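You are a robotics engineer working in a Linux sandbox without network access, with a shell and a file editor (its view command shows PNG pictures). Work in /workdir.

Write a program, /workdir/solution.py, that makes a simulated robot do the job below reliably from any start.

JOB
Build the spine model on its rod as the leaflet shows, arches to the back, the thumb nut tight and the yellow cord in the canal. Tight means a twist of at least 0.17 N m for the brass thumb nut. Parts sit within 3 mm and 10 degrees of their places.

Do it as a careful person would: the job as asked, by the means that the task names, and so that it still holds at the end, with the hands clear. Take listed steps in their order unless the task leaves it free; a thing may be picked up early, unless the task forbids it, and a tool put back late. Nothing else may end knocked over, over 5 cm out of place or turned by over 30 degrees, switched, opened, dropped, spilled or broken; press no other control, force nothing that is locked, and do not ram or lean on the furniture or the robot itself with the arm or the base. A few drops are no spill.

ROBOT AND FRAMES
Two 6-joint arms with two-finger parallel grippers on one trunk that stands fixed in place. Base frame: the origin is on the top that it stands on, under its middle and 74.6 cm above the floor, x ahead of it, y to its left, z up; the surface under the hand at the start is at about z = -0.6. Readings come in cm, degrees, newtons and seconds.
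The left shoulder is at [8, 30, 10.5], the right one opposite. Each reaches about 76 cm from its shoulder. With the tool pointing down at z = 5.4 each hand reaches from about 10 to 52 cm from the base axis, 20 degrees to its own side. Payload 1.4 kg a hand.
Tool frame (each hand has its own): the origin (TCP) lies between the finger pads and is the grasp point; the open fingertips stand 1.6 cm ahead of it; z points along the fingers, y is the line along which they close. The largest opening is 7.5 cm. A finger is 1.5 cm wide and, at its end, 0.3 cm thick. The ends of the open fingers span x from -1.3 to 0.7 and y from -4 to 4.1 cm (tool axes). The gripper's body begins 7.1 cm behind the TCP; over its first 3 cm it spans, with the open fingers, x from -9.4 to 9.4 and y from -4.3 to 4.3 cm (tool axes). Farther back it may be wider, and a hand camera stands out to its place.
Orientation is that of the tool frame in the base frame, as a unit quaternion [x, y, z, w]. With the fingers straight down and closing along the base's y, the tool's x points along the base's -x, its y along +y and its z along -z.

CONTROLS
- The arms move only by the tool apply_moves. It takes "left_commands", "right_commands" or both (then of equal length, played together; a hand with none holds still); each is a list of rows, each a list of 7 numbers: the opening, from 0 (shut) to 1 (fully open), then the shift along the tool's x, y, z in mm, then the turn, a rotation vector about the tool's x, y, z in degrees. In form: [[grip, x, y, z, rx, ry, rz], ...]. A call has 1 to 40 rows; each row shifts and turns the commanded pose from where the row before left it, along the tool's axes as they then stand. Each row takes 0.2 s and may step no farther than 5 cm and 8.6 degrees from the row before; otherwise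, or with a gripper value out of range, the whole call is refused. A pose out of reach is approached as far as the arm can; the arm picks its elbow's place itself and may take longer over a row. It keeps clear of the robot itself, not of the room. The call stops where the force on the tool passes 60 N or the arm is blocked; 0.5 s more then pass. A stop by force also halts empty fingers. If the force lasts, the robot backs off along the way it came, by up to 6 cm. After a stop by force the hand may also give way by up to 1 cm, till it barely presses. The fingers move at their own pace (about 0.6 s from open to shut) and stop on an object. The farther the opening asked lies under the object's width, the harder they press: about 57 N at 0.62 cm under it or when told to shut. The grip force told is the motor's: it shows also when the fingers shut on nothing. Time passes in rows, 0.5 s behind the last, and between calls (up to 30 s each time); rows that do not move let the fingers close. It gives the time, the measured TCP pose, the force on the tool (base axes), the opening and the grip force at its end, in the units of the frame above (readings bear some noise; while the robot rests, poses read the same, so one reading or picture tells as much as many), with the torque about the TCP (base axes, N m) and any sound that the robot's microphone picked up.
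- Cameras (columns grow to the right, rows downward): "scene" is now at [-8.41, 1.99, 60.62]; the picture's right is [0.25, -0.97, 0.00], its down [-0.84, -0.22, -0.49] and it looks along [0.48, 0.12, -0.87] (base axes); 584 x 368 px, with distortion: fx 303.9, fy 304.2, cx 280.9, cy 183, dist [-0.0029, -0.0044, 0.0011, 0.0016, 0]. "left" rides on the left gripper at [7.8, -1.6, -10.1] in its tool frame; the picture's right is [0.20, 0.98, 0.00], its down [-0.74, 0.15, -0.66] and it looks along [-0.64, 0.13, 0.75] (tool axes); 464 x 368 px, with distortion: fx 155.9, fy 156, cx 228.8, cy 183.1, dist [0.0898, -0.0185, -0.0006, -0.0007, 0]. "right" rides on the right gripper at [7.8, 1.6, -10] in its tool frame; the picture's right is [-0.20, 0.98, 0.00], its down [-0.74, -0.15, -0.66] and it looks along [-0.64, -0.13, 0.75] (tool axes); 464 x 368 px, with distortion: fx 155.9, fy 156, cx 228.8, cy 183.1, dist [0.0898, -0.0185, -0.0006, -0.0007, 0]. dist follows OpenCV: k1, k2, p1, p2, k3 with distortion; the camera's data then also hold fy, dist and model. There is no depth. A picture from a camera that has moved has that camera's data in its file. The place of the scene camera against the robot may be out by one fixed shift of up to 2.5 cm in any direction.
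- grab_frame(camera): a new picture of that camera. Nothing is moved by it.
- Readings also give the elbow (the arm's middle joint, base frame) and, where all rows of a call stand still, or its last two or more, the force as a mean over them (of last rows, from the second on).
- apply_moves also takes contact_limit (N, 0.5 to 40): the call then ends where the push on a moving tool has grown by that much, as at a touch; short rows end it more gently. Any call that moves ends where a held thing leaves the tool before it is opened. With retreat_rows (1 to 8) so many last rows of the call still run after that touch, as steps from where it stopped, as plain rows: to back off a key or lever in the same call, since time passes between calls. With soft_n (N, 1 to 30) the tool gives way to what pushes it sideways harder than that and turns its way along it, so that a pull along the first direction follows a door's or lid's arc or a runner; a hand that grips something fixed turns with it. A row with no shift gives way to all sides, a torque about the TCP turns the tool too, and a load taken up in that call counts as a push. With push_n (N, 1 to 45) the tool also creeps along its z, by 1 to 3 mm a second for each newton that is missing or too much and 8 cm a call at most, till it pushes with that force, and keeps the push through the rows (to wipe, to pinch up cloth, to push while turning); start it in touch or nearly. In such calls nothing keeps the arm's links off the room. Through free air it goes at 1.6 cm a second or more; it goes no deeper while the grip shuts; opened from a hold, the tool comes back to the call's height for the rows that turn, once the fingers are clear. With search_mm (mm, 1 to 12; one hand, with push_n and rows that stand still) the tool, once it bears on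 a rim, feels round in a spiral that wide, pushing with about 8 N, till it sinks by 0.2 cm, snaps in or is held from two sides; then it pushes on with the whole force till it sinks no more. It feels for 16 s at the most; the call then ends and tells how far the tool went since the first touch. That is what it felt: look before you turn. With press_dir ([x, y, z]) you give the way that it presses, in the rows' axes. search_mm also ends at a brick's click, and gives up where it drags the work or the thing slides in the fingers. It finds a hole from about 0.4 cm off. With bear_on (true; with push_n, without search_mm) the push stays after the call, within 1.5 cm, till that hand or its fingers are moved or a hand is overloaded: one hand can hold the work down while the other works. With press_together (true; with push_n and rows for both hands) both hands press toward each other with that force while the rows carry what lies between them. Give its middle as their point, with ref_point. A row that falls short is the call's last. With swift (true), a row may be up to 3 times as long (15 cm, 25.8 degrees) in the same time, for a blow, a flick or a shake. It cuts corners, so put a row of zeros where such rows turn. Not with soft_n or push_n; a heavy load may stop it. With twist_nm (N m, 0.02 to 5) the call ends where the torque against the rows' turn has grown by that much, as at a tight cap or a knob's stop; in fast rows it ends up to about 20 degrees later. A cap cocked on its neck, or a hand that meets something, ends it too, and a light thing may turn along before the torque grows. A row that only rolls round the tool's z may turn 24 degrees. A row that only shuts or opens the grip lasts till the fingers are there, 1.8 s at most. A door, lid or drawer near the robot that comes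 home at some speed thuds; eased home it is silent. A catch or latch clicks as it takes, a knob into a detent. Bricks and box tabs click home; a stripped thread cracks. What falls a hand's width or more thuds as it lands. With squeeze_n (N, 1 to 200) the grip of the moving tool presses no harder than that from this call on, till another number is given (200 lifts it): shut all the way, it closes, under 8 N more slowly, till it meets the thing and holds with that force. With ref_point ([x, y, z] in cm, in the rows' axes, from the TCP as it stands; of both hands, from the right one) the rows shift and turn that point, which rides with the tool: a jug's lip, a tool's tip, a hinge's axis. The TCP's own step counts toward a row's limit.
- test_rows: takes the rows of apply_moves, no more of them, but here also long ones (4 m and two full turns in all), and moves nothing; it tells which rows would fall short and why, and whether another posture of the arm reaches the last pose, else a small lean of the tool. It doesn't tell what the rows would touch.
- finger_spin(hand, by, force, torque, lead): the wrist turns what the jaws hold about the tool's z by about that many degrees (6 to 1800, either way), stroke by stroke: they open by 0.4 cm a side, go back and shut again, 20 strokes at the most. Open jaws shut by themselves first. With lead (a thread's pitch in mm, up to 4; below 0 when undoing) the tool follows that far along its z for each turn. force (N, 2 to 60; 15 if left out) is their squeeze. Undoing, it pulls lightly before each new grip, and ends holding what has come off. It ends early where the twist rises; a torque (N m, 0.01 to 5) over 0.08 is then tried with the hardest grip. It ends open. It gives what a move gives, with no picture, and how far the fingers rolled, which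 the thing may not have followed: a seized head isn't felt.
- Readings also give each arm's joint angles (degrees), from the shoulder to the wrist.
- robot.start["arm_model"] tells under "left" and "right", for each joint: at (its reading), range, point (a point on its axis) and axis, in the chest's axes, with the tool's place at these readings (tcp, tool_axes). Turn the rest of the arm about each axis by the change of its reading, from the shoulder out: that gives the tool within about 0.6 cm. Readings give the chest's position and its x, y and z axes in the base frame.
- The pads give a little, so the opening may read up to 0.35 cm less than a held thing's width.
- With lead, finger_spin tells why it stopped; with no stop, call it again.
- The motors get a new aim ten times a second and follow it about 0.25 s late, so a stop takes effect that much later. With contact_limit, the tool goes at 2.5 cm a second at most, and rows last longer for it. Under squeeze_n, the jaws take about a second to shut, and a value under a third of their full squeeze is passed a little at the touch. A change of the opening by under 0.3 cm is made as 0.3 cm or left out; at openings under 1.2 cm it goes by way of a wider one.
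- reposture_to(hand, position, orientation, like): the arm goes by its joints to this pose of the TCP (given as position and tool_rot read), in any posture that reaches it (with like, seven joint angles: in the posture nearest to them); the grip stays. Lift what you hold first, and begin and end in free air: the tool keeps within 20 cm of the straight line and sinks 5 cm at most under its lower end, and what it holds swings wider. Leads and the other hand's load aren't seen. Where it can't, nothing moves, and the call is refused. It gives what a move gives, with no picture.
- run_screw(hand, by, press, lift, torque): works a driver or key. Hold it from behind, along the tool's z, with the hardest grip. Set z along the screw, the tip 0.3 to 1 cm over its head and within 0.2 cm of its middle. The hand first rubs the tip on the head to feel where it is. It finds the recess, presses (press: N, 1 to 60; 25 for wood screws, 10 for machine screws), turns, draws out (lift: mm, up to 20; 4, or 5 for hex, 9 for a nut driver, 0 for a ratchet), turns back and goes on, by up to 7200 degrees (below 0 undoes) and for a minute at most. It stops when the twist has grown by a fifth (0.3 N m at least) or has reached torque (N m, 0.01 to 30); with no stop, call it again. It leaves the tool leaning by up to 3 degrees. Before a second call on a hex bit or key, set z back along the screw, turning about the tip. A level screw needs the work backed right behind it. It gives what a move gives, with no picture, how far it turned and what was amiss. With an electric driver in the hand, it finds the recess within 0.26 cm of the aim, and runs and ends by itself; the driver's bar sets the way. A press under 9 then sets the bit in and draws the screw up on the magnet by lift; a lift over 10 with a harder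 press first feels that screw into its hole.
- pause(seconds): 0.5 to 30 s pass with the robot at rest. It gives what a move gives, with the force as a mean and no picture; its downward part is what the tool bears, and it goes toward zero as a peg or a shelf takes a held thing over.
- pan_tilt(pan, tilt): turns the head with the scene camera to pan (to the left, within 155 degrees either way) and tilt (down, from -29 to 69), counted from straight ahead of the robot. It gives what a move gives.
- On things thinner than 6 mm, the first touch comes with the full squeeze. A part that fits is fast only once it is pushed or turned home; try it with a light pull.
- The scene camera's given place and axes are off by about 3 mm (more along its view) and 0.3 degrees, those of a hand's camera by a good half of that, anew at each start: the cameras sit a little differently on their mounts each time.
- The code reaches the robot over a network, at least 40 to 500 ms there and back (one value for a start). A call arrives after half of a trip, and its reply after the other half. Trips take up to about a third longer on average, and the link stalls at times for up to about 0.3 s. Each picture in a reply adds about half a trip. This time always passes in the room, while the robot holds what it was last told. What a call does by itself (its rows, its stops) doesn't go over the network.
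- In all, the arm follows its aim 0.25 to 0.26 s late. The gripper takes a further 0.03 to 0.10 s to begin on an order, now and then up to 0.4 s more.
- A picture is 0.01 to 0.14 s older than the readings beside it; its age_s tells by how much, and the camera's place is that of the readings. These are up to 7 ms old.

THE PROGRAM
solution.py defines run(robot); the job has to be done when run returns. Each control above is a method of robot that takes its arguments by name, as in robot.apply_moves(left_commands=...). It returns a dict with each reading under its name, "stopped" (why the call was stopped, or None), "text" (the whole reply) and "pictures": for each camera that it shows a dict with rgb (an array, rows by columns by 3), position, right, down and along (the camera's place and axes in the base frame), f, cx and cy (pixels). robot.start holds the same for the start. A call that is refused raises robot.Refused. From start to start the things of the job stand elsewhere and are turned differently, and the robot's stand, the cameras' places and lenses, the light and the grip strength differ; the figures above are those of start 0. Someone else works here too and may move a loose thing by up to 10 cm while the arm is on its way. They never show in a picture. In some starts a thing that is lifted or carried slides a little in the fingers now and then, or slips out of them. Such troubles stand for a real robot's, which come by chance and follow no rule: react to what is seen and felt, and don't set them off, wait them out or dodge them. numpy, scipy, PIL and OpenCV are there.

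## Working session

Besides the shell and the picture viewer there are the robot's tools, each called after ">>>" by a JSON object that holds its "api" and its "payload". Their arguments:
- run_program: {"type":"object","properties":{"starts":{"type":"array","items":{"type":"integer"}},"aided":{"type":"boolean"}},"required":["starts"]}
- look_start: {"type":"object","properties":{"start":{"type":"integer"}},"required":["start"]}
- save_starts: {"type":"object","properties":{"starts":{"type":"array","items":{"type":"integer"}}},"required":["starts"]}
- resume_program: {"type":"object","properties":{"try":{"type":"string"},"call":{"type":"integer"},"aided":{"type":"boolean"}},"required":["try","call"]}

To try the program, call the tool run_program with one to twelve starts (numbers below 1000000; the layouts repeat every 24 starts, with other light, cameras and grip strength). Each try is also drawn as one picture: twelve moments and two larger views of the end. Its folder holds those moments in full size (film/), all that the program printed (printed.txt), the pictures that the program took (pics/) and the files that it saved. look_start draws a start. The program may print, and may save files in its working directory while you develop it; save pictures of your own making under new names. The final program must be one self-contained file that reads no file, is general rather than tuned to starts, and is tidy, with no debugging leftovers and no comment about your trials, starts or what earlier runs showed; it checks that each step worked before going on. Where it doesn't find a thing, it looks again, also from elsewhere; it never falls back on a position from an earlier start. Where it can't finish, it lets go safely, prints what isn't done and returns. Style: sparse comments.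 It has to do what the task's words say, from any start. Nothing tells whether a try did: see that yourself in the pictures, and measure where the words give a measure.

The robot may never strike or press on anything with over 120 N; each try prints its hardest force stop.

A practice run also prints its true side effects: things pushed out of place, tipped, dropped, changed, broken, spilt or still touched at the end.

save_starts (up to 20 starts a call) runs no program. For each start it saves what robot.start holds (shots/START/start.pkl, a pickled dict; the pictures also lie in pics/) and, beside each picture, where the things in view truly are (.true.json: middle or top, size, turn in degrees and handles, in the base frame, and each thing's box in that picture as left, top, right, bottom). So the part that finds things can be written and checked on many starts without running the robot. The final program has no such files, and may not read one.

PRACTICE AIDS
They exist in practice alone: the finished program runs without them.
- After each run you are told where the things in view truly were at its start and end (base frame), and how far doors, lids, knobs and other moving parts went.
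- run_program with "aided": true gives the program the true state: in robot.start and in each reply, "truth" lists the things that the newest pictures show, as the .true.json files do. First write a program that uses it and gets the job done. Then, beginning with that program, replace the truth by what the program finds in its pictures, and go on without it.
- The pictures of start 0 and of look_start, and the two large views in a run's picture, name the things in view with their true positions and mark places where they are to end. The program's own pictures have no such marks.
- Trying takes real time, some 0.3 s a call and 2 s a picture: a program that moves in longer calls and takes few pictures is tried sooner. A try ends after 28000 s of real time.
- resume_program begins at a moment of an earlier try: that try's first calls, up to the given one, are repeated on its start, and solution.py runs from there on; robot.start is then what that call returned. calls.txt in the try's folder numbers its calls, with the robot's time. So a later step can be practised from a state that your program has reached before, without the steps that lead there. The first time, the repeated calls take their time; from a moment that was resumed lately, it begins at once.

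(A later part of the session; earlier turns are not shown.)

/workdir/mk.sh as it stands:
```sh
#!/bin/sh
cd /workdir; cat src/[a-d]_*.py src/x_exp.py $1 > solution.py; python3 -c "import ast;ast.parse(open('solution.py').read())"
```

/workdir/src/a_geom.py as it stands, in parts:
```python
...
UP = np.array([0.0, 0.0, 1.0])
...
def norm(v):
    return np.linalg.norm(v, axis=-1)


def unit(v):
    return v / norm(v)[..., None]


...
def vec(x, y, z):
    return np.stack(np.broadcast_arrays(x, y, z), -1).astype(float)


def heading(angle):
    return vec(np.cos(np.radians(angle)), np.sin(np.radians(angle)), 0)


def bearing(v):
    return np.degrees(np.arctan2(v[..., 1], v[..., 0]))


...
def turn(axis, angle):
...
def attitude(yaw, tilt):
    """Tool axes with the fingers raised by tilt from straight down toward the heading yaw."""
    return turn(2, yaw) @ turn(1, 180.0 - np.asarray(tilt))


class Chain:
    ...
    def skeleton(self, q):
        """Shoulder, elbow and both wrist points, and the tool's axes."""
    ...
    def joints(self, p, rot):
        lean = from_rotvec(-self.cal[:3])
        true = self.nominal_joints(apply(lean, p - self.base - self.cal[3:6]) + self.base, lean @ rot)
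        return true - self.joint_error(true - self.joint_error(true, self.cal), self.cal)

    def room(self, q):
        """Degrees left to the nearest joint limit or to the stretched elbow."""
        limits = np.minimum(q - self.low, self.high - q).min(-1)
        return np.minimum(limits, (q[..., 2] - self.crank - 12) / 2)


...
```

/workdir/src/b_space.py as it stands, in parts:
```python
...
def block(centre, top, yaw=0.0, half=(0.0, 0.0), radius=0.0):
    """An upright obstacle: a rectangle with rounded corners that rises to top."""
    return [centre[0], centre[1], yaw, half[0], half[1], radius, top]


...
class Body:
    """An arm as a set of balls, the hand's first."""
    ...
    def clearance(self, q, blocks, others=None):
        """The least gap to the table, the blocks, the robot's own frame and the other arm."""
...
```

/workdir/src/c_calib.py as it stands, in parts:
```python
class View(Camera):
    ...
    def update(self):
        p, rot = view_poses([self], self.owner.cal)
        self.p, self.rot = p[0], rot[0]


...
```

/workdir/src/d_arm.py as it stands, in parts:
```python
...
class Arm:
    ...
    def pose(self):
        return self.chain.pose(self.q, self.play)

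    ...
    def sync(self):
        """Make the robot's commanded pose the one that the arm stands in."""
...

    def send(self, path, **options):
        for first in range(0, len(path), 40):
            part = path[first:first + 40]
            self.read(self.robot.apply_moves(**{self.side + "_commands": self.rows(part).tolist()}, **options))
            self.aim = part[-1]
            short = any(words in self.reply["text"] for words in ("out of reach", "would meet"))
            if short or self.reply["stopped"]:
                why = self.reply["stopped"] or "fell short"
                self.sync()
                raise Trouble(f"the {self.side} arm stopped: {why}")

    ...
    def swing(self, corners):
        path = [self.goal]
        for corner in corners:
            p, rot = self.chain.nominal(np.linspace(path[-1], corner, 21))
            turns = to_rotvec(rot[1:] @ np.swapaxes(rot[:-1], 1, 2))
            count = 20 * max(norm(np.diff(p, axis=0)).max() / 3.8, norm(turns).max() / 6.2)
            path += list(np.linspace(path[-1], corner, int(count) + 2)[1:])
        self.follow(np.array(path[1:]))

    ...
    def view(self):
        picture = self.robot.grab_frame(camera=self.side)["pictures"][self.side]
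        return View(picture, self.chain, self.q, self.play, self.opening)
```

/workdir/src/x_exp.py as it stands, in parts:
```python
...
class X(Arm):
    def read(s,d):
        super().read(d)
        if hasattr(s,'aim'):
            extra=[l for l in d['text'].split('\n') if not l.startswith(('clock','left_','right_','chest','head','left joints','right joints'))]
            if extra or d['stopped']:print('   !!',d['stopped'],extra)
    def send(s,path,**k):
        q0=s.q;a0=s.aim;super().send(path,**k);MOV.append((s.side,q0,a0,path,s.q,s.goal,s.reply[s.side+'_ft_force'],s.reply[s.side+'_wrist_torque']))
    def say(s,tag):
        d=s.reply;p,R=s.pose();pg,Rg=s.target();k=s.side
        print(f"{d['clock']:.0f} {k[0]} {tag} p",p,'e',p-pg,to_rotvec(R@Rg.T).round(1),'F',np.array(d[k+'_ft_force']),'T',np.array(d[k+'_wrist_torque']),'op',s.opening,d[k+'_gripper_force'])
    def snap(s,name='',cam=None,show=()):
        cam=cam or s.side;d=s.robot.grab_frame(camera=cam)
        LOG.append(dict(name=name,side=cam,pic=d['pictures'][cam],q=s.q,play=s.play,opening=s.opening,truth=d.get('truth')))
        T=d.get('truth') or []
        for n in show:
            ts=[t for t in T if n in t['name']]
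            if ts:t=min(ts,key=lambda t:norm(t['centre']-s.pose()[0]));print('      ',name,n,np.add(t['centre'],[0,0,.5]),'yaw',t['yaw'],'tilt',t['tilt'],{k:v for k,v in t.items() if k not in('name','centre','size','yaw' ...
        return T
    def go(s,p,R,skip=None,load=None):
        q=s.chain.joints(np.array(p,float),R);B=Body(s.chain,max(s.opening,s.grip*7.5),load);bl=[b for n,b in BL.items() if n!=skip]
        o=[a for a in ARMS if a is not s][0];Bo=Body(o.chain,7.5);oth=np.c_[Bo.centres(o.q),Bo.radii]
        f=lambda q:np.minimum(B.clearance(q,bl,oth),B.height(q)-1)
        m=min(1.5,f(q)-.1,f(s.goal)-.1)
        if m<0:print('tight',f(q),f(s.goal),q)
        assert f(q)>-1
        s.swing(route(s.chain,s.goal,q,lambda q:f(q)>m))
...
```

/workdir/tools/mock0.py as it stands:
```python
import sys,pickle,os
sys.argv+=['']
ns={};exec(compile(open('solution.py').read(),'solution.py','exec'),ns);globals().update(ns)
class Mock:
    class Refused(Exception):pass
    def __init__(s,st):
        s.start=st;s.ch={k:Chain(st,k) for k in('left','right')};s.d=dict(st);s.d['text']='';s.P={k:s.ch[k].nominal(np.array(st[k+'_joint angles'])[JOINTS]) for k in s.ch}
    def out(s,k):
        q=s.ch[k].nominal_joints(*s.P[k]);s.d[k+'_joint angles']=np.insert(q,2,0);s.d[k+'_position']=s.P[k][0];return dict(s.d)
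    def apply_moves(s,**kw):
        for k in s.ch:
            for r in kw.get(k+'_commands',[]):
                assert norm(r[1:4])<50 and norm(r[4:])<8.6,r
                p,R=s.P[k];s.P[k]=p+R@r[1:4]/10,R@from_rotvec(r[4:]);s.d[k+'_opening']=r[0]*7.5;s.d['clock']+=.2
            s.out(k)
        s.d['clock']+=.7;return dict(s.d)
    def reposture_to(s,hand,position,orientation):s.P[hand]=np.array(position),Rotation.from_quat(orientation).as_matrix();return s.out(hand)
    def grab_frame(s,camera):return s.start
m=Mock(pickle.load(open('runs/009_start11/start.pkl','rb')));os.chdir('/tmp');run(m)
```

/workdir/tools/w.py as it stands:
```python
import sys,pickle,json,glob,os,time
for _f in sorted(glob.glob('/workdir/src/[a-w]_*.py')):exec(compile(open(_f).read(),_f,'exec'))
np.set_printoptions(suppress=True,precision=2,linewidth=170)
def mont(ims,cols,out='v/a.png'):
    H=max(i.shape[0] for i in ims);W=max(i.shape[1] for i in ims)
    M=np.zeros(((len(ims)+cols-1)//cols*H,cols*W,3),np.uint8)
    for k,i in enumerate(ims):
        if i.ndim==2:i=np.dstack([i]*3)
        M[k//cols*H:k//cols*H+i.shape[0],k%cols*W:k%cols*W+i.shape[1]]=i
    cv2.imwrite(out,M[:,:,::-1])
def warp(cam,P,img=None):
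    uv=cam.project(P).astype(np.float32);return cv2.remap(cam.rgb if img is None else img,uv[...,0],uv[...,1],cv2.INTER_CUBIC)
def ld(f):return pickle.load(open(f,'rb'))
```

View /workdir/v/a.png

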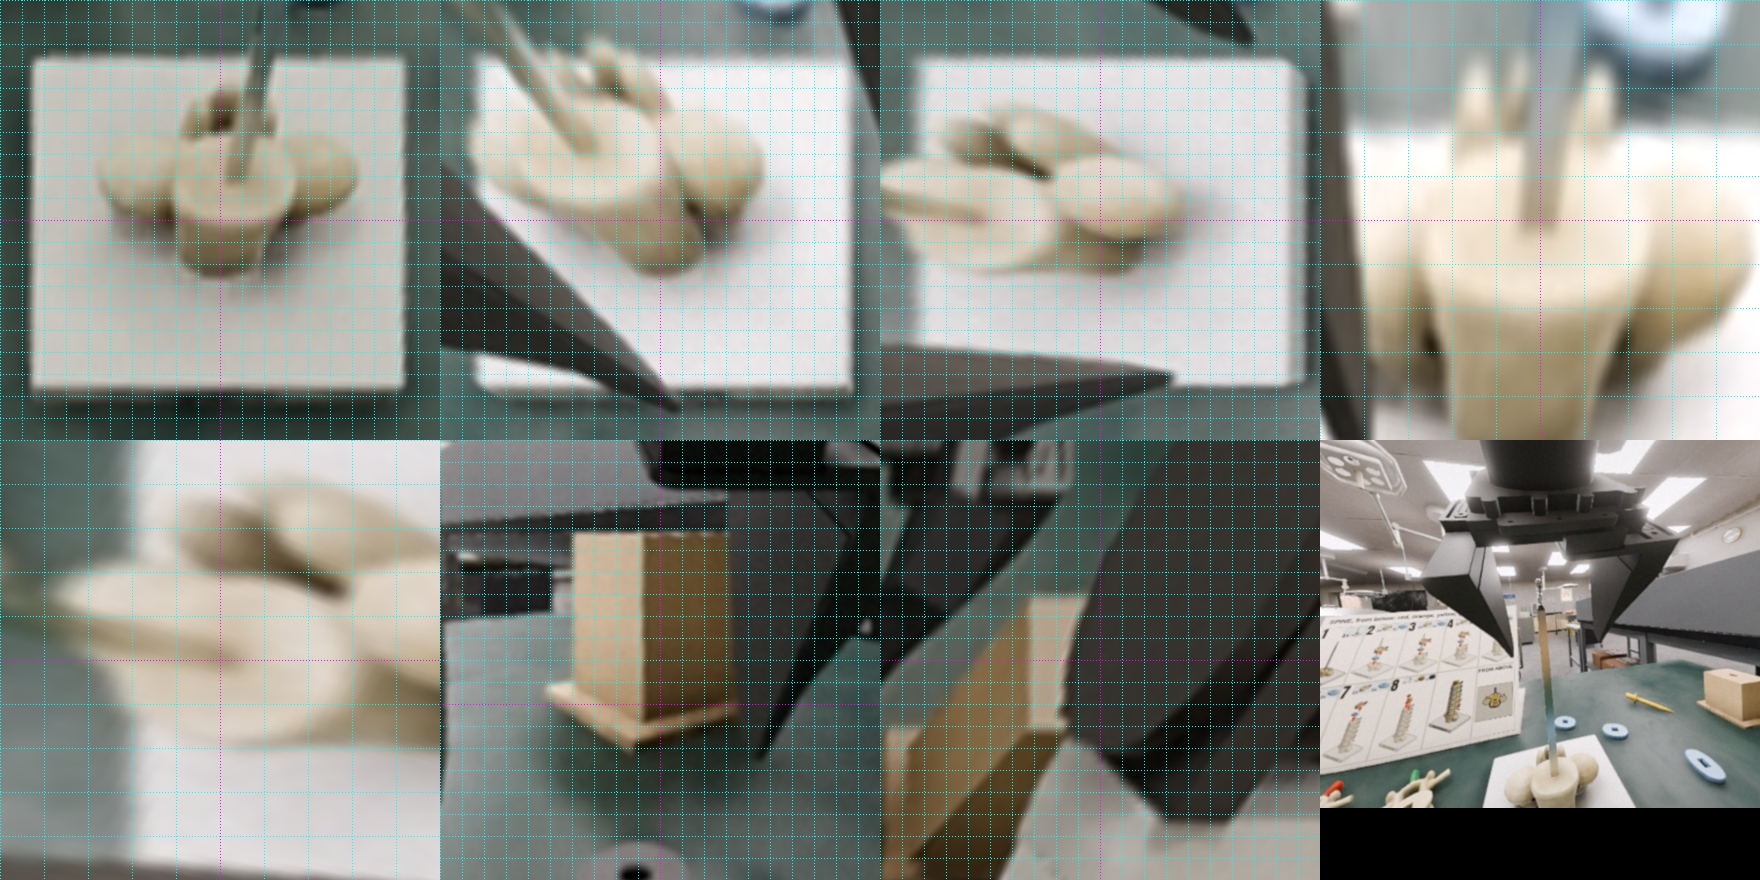

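```bash
cd /workdir
cat > e13.py <<'E'
PARK=np.array([0,-45,90,20,90,0.])
def main(robot,L,R):
    TT=[]
    def merge(T):
        for t in T or []:
            if not any(u['name']==t['name'] and norm(np.subtract(u['centre'],t['centre']))<2 for u in TT):TT.append(t)
    merge(robot.start['truth'])
    for A in (L,R):
        A.chain.cal=np.zeros(22);A.chain.cal[[1,3,5,8]]=-.8,.6,.4,1.5
        A.sync();p,Q=A.pose();d=unit((p-A.chain.base)*[1,1,0]);b=A.chain.base*[1,1,0]
        A.swing([A.chain.joints(b+d*20+UP*16,attitude(bearing(d),0)),A.chain.joints(b+d*20+UP*32,attitude(bearing(d),55)),PARK]);A.say('park');A.snap('park')
    for pan in (55,0,-55):
        robot.pan_tilt(pan=pan,tilt=58);merge(L.snap('scene','scene'))
    BL.clear();z0=TT[0]['foot_top_z'][0]
    get=lambda k:[t for t in TT if k in t['name']]
    s=get('stand')[0];back=s['yaw']+90;c=vec(*s['centre'][:2],0);rod=c-1.25*heading(back)
    BL.update(rod=block(rod,27.3,radius=.5),sac=block(c,5.6,radius=5.5),floor=block((40,0),2.5,half=(60,100)))
    for t in get('holder'):BL['holder']=block(t['centre'],7.8,t['yaw'],half=(4,4))
    t=get('leaflet')[0]
    for k in range(4):BL[k]=block(t['centre']+heading(t['yaw']+90)*k*1.9,6.7*(k+1),t['yaw']+90,half=(9.7-k*1.9,21))
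    BL['wall']=block((30,c[1]-108),90,half=(90,50))
    def ok(A,q,m):return Body(A.chain,7.5).clearance(q,list(BL.values()))>m
    def tour(A,Q,names):
        Q=list(Q);names=list(names)
        while Q:
            i=int(np.argmin([abs(q-A.goal).max() for q in Q]));q=Q.pop(i);n=names.pop(i)
            try:A.go(*A.chain.pose(q));merge(A.snap(n))
            except Trouble as e:print(e)
    rng=np.random.default_rng(1)
    for A in (L,R):
        m=A.chain.mirror;b=A.chain.base*[1,1,0]
        az,r,z,dy,ti,le=rng.uniform([-20,20,9,-80,-10,-20],[65,45,26,80,50,20],(400,6)).T
        Q=A.chain.joints(b+heading(-m*az)*r[:,None]+UP*z[:,None],attitude(-m*az+dy,ti)@turn(0,le));Q=Q[ok(A,Q,4)&(A.chain.room(Q)>4)]
        S=[Q[0]]
        while len(S)<12:S.append(Q[norm((Q[:,None]-np.array(S))*[1,1,1,1,1,.5]).min(1).argmax()])
        tour(A,S,['dance']*12)
        S=[];N=[]
        for t in TT:
            p=vec(*t['centre'][:2],0)
            if t['size'][2]>10 or 'holder' in t['name'] or p[1]*m<0:continue
            for ti,dy in itertools.product((5,-10,20,32,45),(0,35,-35,70,-70,100,-100)):
                y=bearing(p-b)+dy;T=attitude(y,ti);q=A.chain.joints(p+UP*7+heading(y)*(1.5+ti*.05),T)
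                if A.chain.room(q)>4 and ok(A,q,2.3):S.append(q);N.append(t['name']);break
            else:print('no view',t)
        tour(A,S,N)
        if c[1]*m>0:
            az=bearing(rod-b);S=[A.chain.joints(rod-heading(y)*d+UP*z,attitude(y,ti)) for y,ti,d,z in ((back,50,5,30),(back,45,5,20),(back,25,9,14),(az-m*35,42,5,30),(az-m*35,42,5,20),(az-m*40,25,9,14))]
            S=[q for q in S if ok(A,q,2)];print(len(S),'rod views');tour(A,S,['rod']*len(S))
        A.go(*A.chain.pose(PARK));A.say('end')
    print(len(TT),'things');pickle.dump(TT,open('TT.pkl','wb'))
E
./mk.sh e13.py; sed -i 's/    def grab_frame/    def pan_tilt(s,pan,tilt):return dict(s.d)\n    def grab_frame/; s#^m=Mock(\(.*\));os#st=\1;st["truth"].append(dict(name="spine stand",centre=[36.3,-8.7,13],yaw=-88,size=[17,15,27]));m=Mock(st);os#' tools/mock0.py; time python3 tools/mock0.py | cut -c1-200 | head -40
```

```text
   !! None ['']
   !! None ['']
5 l park p [25.59 30.07 57.49] e [-0.58  0.06  0.55] [ 0.  -1.2  0.2] F [-0.3  0.9 -0.1] T [-0.02 -0.01 -0.03] op 7.5 0.0
   !! None ['']
   !! None ['']
11 r park p [ 25.59 -30.04  57.5 ] e [-0.58 -0.05  0.55] [-0.  -1.2 -0.1] F [ 0.3  0.5 -1. ] T [-0.02  0.   -0.03] op 7.5 0.1
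Traceback (most recent call last):
  File "solution.py", line 571, in run
    try:main(robot,*ARMS)
        ~~~~^^^^^^^^^^^^^
  File "solution.py", line 643, in main
    tour(A,S,['dance']*12)
    ~~~~^^^^^^^^^^^^^^^^^^
  File "solution.py", line 634, in tour
    try:A.go(*A.chain.pose(q));merge(A.snap(n))
        ~~~~^^^^^^^^^^^^^^^^^^
  File "solution.py", line 564, in go
    s.swing(route(s.chain,s.goal,q,lambda q:f(q)>m))
    ~~~~~~~^^^^^^^^^^^^^^^^^^^^^^^^^^^^^^^^^^^^^^^^^
  File "solution.py", line 513, in swing
    self.follow(np.array(path[1:]))
    ~~~~~~~~~~~^^^^^^^^^^^^^^^^^^^^
  File "solution.py", line 497, in follow
    self.send(path + lead, **options)
    ~~~~~~~~~^^^^^^^^^^^^^^^^^^^^^^^^
  File "solution.py", line 545, in send
    q0=s.q;a0=s.aim;super().send(path,**k);MOV.append((s.side,q0,a0,path,s.q,s.goal,s.reply[s.side+'_ft_force'],s.reply[s.side+'_wrist_torque']))
                    ~~~~~~~~~~~~^^^^^^^^^^
  File "solution.py", line 486, in send
    self.read(self.robot.apply_moves(**{self.side + "_commands": self.rows(part).tolist()}, **options))
              ~~~~~~~~~~~~~~~~~~~~~~^^^^^^^^^^^^^^^^^^^^^^^^^^^^^^^^^^^^^^^^^^^^^^^^^^^^^^^^^^^^^^^^^^
  File "/workdir/tools/mock0.py", line 13, in apply_moves
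    assert norm(r[1:4])<50 and norm(r[4:])<8.6,r
           ^^^^^^^^^^^^^^^^^^^^^^^^^^^^^^^^^^^
AssertionError: [1.0, 48.202387572999584, -8.137160169642168, 20.000967157596644, 3.3364271215754626, 7.268408707950951, 2.2276086131654687]

                                                                                                                                                                                                        
real	0m0.312s
user	0m0.474s
sys	0m0.037s
```

```bash
cd /workdir && python3 - <<'E'
s=open('src/a_geom.py').read()
s=s.replace('''        """Degrees left to the nearest joint limit or to the stretched elbow."""
        limits = np.minimum(q - self.low, self.high - q).min(-1)
        return np.minimum(limits, (q[..., 2] - self.crank - 12) / 2)''','''        """Degrees left to the nearest joint limit, the stretched elbow or the wrist over the base."""
        limits = np.minimum(q - self.low, self.high - q).min(-1)
        wrist = np.sum((self.skeleton(q)[0][..., 3, :] - self.base) * heading(-self.mirror * q[..., 0]), -1)
        return np.min([limits, (q[..., 2] - self.crank - 12) / 2, 3 * (wrist - 4), 72 - abs(q[..., 4] - 90)], 0)''')
open('src/a_geom.py','w').write(s)
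s=open('src/d_arm.py').read()
s=s.replace('''    def send(self, path, **options):
''','''    def send(self, path, **options):
        rows = self.rows(path)
        pieces = np.maximum(norm(rows[:, 1:4]) / 48, norm(rows[:, 4:]) / 8.3).astype(int) + 1
        path = np.vstack([np.linspace(a, b, n + 1)[1:] for a, b, n in zip([self.aim, *path], path, pieces)])
''')
s=s.replace("max() / 3.8, norm(turns).max() / 6.2)","max() / 4.2, norm(turns).max() / 7.5)")
open('src/d_arm.py','w').write(s)
E
sed -i 's/PARK=np.array(\[0,-45/PARK=np.array([0,-35/' e13.py; sed -i "s/if not l.startswith(('clock'/if l and not l.startswith(('clock'/" src/x_exp.py; ./mk.sh e13.py;  time python3 tools/mock0.py | cut -c1-200 | head -40
```

```text
5 l park p [34.05 30.11 53.47] e [0.15 0.1  0.28] [ 0.  -0.4  0.2] F [-0.3  0.9 -0.1] T [-0.02 -0.01 -0.03] op 7.5 0.0
9 r park p [ 34.05 -30.09  53.47] e [ 0.15 -0.1   0.28] [-0.  -0.4 -0.2] F [ 0.3  0.5 -1. ] T [-0.02  0.   -0.03] op 7.5 0.1
59 l end p [33.72 30.16 53.27] e [-0.18  0.16  0.08] [-0.4 -0.4  0.4] F [-0.3  0.9 -0.1] T [-0.02 -0.01 -0.03] op 7.5 0.0
6 rod views
123 r end p [ 33.72 -30.14  53.27] e [-0.18 -0.16  0.08] [ 0.4 -0.4 -0.4] F [ 0.3  0.5 -1. ] T [-0.02  0.   -0.03] op 7.5 0.1
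17 things
                                                                                                                                                                                                        
real	0m0.992s
user	0m1.146s
sys	0m0.050s
```

>>> {"api": "run_program", "payload": {"starts": [24,26,28,38], "aided": true}}

```text
start 24: the program ran to its end; ended at 16 s after 12 calls; force stops 0; side effects: none; picture: runs/018_start24/film.png
truly, at the start (base frame, cm): spinal disc middle [20.5, 6.4, -0.2], turned 174.0 degrees; red tipped vertebra middle [49.5, 34.4, 0.7], turned -99.0 degrees; spinal disc middle [49.1, -5.6, -0.2], turned -106.0 degrees; orange tipped vertebra middle [35.1, 53.5, 0.7], turned 113.0 degrees; spinal disc middle [7.3, -9.5, -0.2], turned -15.0 degrees; yellow tipped vertebra middle [50.2, 50.3, 0.7], turned 163.0 degrees; spinal disc middle [21.1, -4.6, -0.2], turned -164.0 degrees; green tipped vertebra middle [19.6, 24.2, 0.6], turned 169.0 degrees; spinal disc middle [38.6, -13.0, -0.2], turned -90.0 degrees; blue tipped vertebra middle [28.3, 40.0, 0.6], turned 29.0 degrees; spinal disc middle [59.0, -17.0, -0.2], turned 144.0 degrees; purple tipped vertebra middle [33.2, 25.8, 0.5], turned 73.0 degrees; black collar middle [30.4, -28.0, -0.1], turned 123.0 degrees; spinal cord model middle [10.6, -12.4, 0.2], turned -5.0 degrees; brass thumb nut middle [41.4, -19.5, 0.1], turned 130.0 degrees; cord holder middle [39.2, -29.1, 3.3], turned -102.0 degrees
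truly, at the end (base frame, cm): spinal disc middle [20.5, 6.4, -0.2], turned 174.0 degrees; spinal disc middle [49.1, -5.6, -0.2], turned -106.0 degrees; spinal disc middle [7.3, -9.5, -0.2], turned -15.0 degrees; spinal disc middle [21.1, -4.6, -0.2], turned -164.0 degrees; green tipped vertebra middle [19.6, 24.2, 0.6], turned 169.0 degrees; spinal disc middle [38.6, -13.0, -0.2], turned -90.0 degrees; spinal disc middle [59.0, -17.0, -0.2], turned 144.0 degrees; purple tipped vertebra middle [33.2, 25.8, 0.5], turned 73.0 degrees; black collar middle [30.4, -28.0, -0.1], turned 123.0 degrees; spinal cord model middle [10.6, -12.4, 0.2], turned -5.0 degrees; brass thumb nut middle [41.4, -19.5, 0.1], turned 130.0 degrees

start 26: the program ran to its end; ended at 18 s after 12 calls; force stops 0; side effects: none; picture: runs/018_start26/film.png
truly, at the start (base frame, cm): spinal disc middle [44.4, -10.3, -0.4], turned 6.0 degrees; red tipped vertebra middle [35.8, 12.0, 0.4], turned -106.0 degrees; spinal disc middle [54.2, -19.7, -0.4], turned -131.0 degrees; orange tipped vertebra middle [11.2, -10.1, 0.4], turned 12.0 degrees; spinal disc middle [8.7, -49.5, -0.4], turned -73.0 degrees; yellow tipped vertebra middle [20.5, 34.0, 0.4], turned -102.0 degrees; spinal disc middle [20.4, -2.9, -0.4], turned -98.0 degrees; green tipped vertebra middle [20.5, 6.9, 0.4], turned -8.0 degrees; spinal disc middle [58.7, -48.3, -0.4], turned -45.0 degrees; blue tipped vertebra middle [33.5, 27.8, 0.4], turned -26.0 degrees; spinal disc middle [30.0, -53.1, -0.4], turned 143.0 degrees; purple tipped vertebra middle [17.7, 19.3, 0.3], turned 46.0 degrees; black collar middle [35.8, -27.5, -0.4], turned -124.0 degrees; spinal cord model middle [23.7, -42.1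, 0.0], turned -105.0 degrees; brass thumb nut middle [49.0, -30.0, -0.1], turned -79.0 degrees; leaflet middle [54.7, 16.8, 12.4], turned -86.0 degrees
truly, at the end (base frame, cm): spinal disc middle [44.4, -10.3, -0.4], turned 6.0 degrees; red tipped vertebra middle [35.8, 12.0, 0.4], turned -106.0 degrees; spinal disc middle [54.2, -19.7, -0.4], turned -131.0 degrees; orange tipped vertebra middle [11.2, -10.1, 0.4], turned 12.0 degrees; spinal disc middle [8.7, -49.5, -0.4], turned -73.0 degrees; spinal disc middle [20.4, -2.9, -0.4], turned -98.0 degrees; green tipped vertebra middle [20.5, 6.9, 0.4], turned -8.0 degrees; spinal disc middle [58.7, -48.3, -0.4], turned -45.0 degrees; blue tipped vertebra middle [33.5, 27.8, 0.4], turned -26.0 degrees; spinal disc middle [30.0, -53.1, -0.4], turned 143.0 degrees; purple tipped vertebra middle [17.7, 19.3, 0.3], turned 46.0 degrees; black collar middle [35.8, -27.5, -0.4], turned -124.0 degrees; spinal cord model middle [23.7, -42.1, 0.0], turned -105.0 degrees; brass thumb nut middle [49.0, -30.0, -0.1], turned -79.0 degrees

start 28: the program ran to its end; ended at 16 s after 12 calls; force stops 0; side effects: none; picture: runs/018_start28/film.png
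truly, at the start (base frame, cm): spinal disc middle [28.6, 36.0, 0.3], turned 159.0 degrees; red tipped vertebra middle [37.0, 44.4, 1.2], turned -1.0 degrees; spinal disc middle [13.4, -0.6, 0.3], turned -51.0 degrees; orange tipped vertebra middle [13.2, 43.1, 1.2], turned 138.0 degrees; spinal disc middle [16.9, 8.3, 0.3], turned 167.0 degrees; yellow tipped vertebra middle [17.6, 70.7, 1.1], turned -9.0 degrees; spinal disc middle [49.8, 8.6, 0.3], turned 49.0 degrees; green tipped vertebra middle [16.7, 19.9, 1.1], turned 63.0 degrees; spinal disc middle [25.9, 6.0, 0.3], turned 42.0 degrees; blue tipped vertebra middle [57.3, 72.1, 1.1], turned -4.0 degrees; spinal disc middle [49.0, -1.5, 0.3], turned -176.0 degrees; purple tipped vertebra middle [15.9, 59.2, 1.0], turned 98.0 degrees; black collar middle [41.4, -4.0, 0.3], turned 30.0 degrees; spinal cord model middle [43.6, -0.7, 0.7], turned 176.0 degrees; brass thumb nut middle [37.9, 5.0, 0.6], turned -35.0 degrees; spine stand middle [35.7, 20.8, 13.5], turned -90.0 degrees
truly, at the end (base frame, cm): spinal disc middle [13.4, -0.6, 0.3], turned -51.0 degrees; spinal disc middle [16.9, 8.3, 0.3], turned 167.0 degrees; spinal disc middle [49.8, 8.6, 0.3], turned 49.0 degrees; green tipped vertebra middle [16.7, 19.9, 1.1], turned 63.0 degrees; spinal disc middle [25.9, 6.0, 0.3], turned 42.0 degrees; spinal disc middle [49.0, -1.5, 0.3], turned -176.0 degrees; black collar middle [41.4, -4.0, 0.3], turned 30.0 degrees; spinal cord model middle [43.6, -0.7, 0.7], turned 176.0 degrees; brass thumb nut middle [37.9, 5.0, 0.6], turned -35.0 degrees

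start 38: the program ran to its end; ended at 137 s after 106 calls; force stops 0; side effects: none; picture: runs/018_start38/film.png
truly, at the start (base frame, cm): spinal disc middle [46.5, -34.0, -0.3], turned 146.0 degrees; red tipped vertebra middle [14.6, -7.9, 0.6], turned 120.0 degrees; spinal disc middle [57.9, -26.3, -0.3], turned -103.0 degrees; orange tipped vertebra middle [21.1, -24.2, 0.6], turned -48.0 degrees; spinal disc middle [30.7, -40.5, -0.3], turned 131.0 degrees; yellow tipped vertebra middle [17.4, 20.8, 0.5], turned 17.0 degrees; spinal disc middle [53.1, -14.8, -0.3], turned -154.0 degrees; green tipped vertebra middle [43.7, 1.6, 0.5], turned -48.0 degrees; spinal disc middle [38.7, -34.9, -0.3], turned -105.0 degrees; blue tipped vertebra middle [34.4, 25.9, 0.5], turned -141.0 degrees; spinal disc middle [29.7, -56.9, -0.3], turned -6.0 degrees; purple tipped vertebra middle [30.3, 13.6, 0.4], turned -69.0 degrees; black collar middle [52.9, -30.1, -0.3], turned -11.0 degrees; spinal cord model middle [39.7, -49.1, 0.1], turned -152.0 degrees; spine stand middle [38.5, -17.7, 12.9], turned -83.0 degrees; leaflet middle [60.7, 11.4, 12.5], turned -83.0 degrees
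truly, at the end (base frame, cm): spinal disc middle [46.5, -34.0, -0.3], turned 146.0 degrees; red tipped vertebra middle [14.6, -7.9, 0.6], turned 120.0 degrees; spinal disc middle [57.9, -26.3, -0.3], turned -103.0 degrees; orange tipped vertebra middle [21.1, -24.2, 0.6], turned -48.0 degrees; spinal disc middle [30.7, -40.5, -0.3], turned 131.0 degrees; spinal disc middle [53.1, -14.8, -0.3], turned -154.0 degrees; green tipped vertebra middle [43.7, 1.6, 0.5], turned -48.0 degrees; spinal disc middle [38.7, -34.9, -0.3], turned -105.0 degrees; spinal disc middle [29.7, -56.9, -0.3], turned -6.0 degrees; purple tipped vertebra middle [30.3, 13.6, 0.4], turned -69.0 degrees; black collar middle [52.9, -30.1, -0.3], turned -11.0 degrees; spinal cord model middle [39.7, -49.1, 0.1], turned -152.0 degrees; brass thumb nut middle [70.4, -50.6, 0.0], turned 95.0 degrees
```

```bash
cd /workdir; for d in runs/018*; do echo $d; grep -v '^ *$' $d/printed.txt | grep -v ' park p\| end p' | cut -c1-200; done; cat > /tmp/a.py <<'E'
import sys;sys.path.insert(0,'tools')
from w import *
mont([d['pic']['rgb'] for r in sorted(glob.glob('runs/018*')) for d in ld(r+'/D.pkl') if d['side']=='scene'],3)
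E
python3 /tmp/a.py
```

```text
runs/018_start24
Traceback (most recent call last):
  File "solution.py", line 575, in run
    try:main(robot,*ARMS)
        ~~~~^^^^^^^^^^^^^
  File "solution.py", line 627, in main
    s=get('stand')[0];back=s['yaw']+90;c=vec(*s['centre'][:2],0);rod=c-1.25*heading(back)
      ~~~~~~~~~~~~^^^
IndexError: list index out of range
runs/018_start26
Traceback (most recent call last):
  File "solution.py", line 575, in run
    try:main(robot,*ARMS)
        ~~~~^^^^^^^^^^^^^
  File "solution.py", line 627, in main
    s=get('stand')[0];back=s['yaw']+90;c=vec(*s['centre'][:2],0);rod=c-1.25*heading(back)
      ~~~~~~~~~~~~^^^
IndexError: list index out of range
runs/018_start28
Traceback (most recent call last):
  File "solution.py", line 575, in run
    try:main(robot,*ARMS)
        ~~~~^^^^^^^^^^^^^
  File "solution.py", line 630, in main
    t=get('leaflet')[0]
      ~~~~~~~~~~~~~~^^^
IndexError: list index out of range
runs/018_start38
no view {'name': 'brass thumb nut', 'centre': [70.4, -50.6, 0.0], 'size': [2.5, 2.5, 1.4], 'yaw': 95.0, 'tilt': 0, 'foot_top_z': [-0.7, 0.7]}
6 rod views
23 things
```

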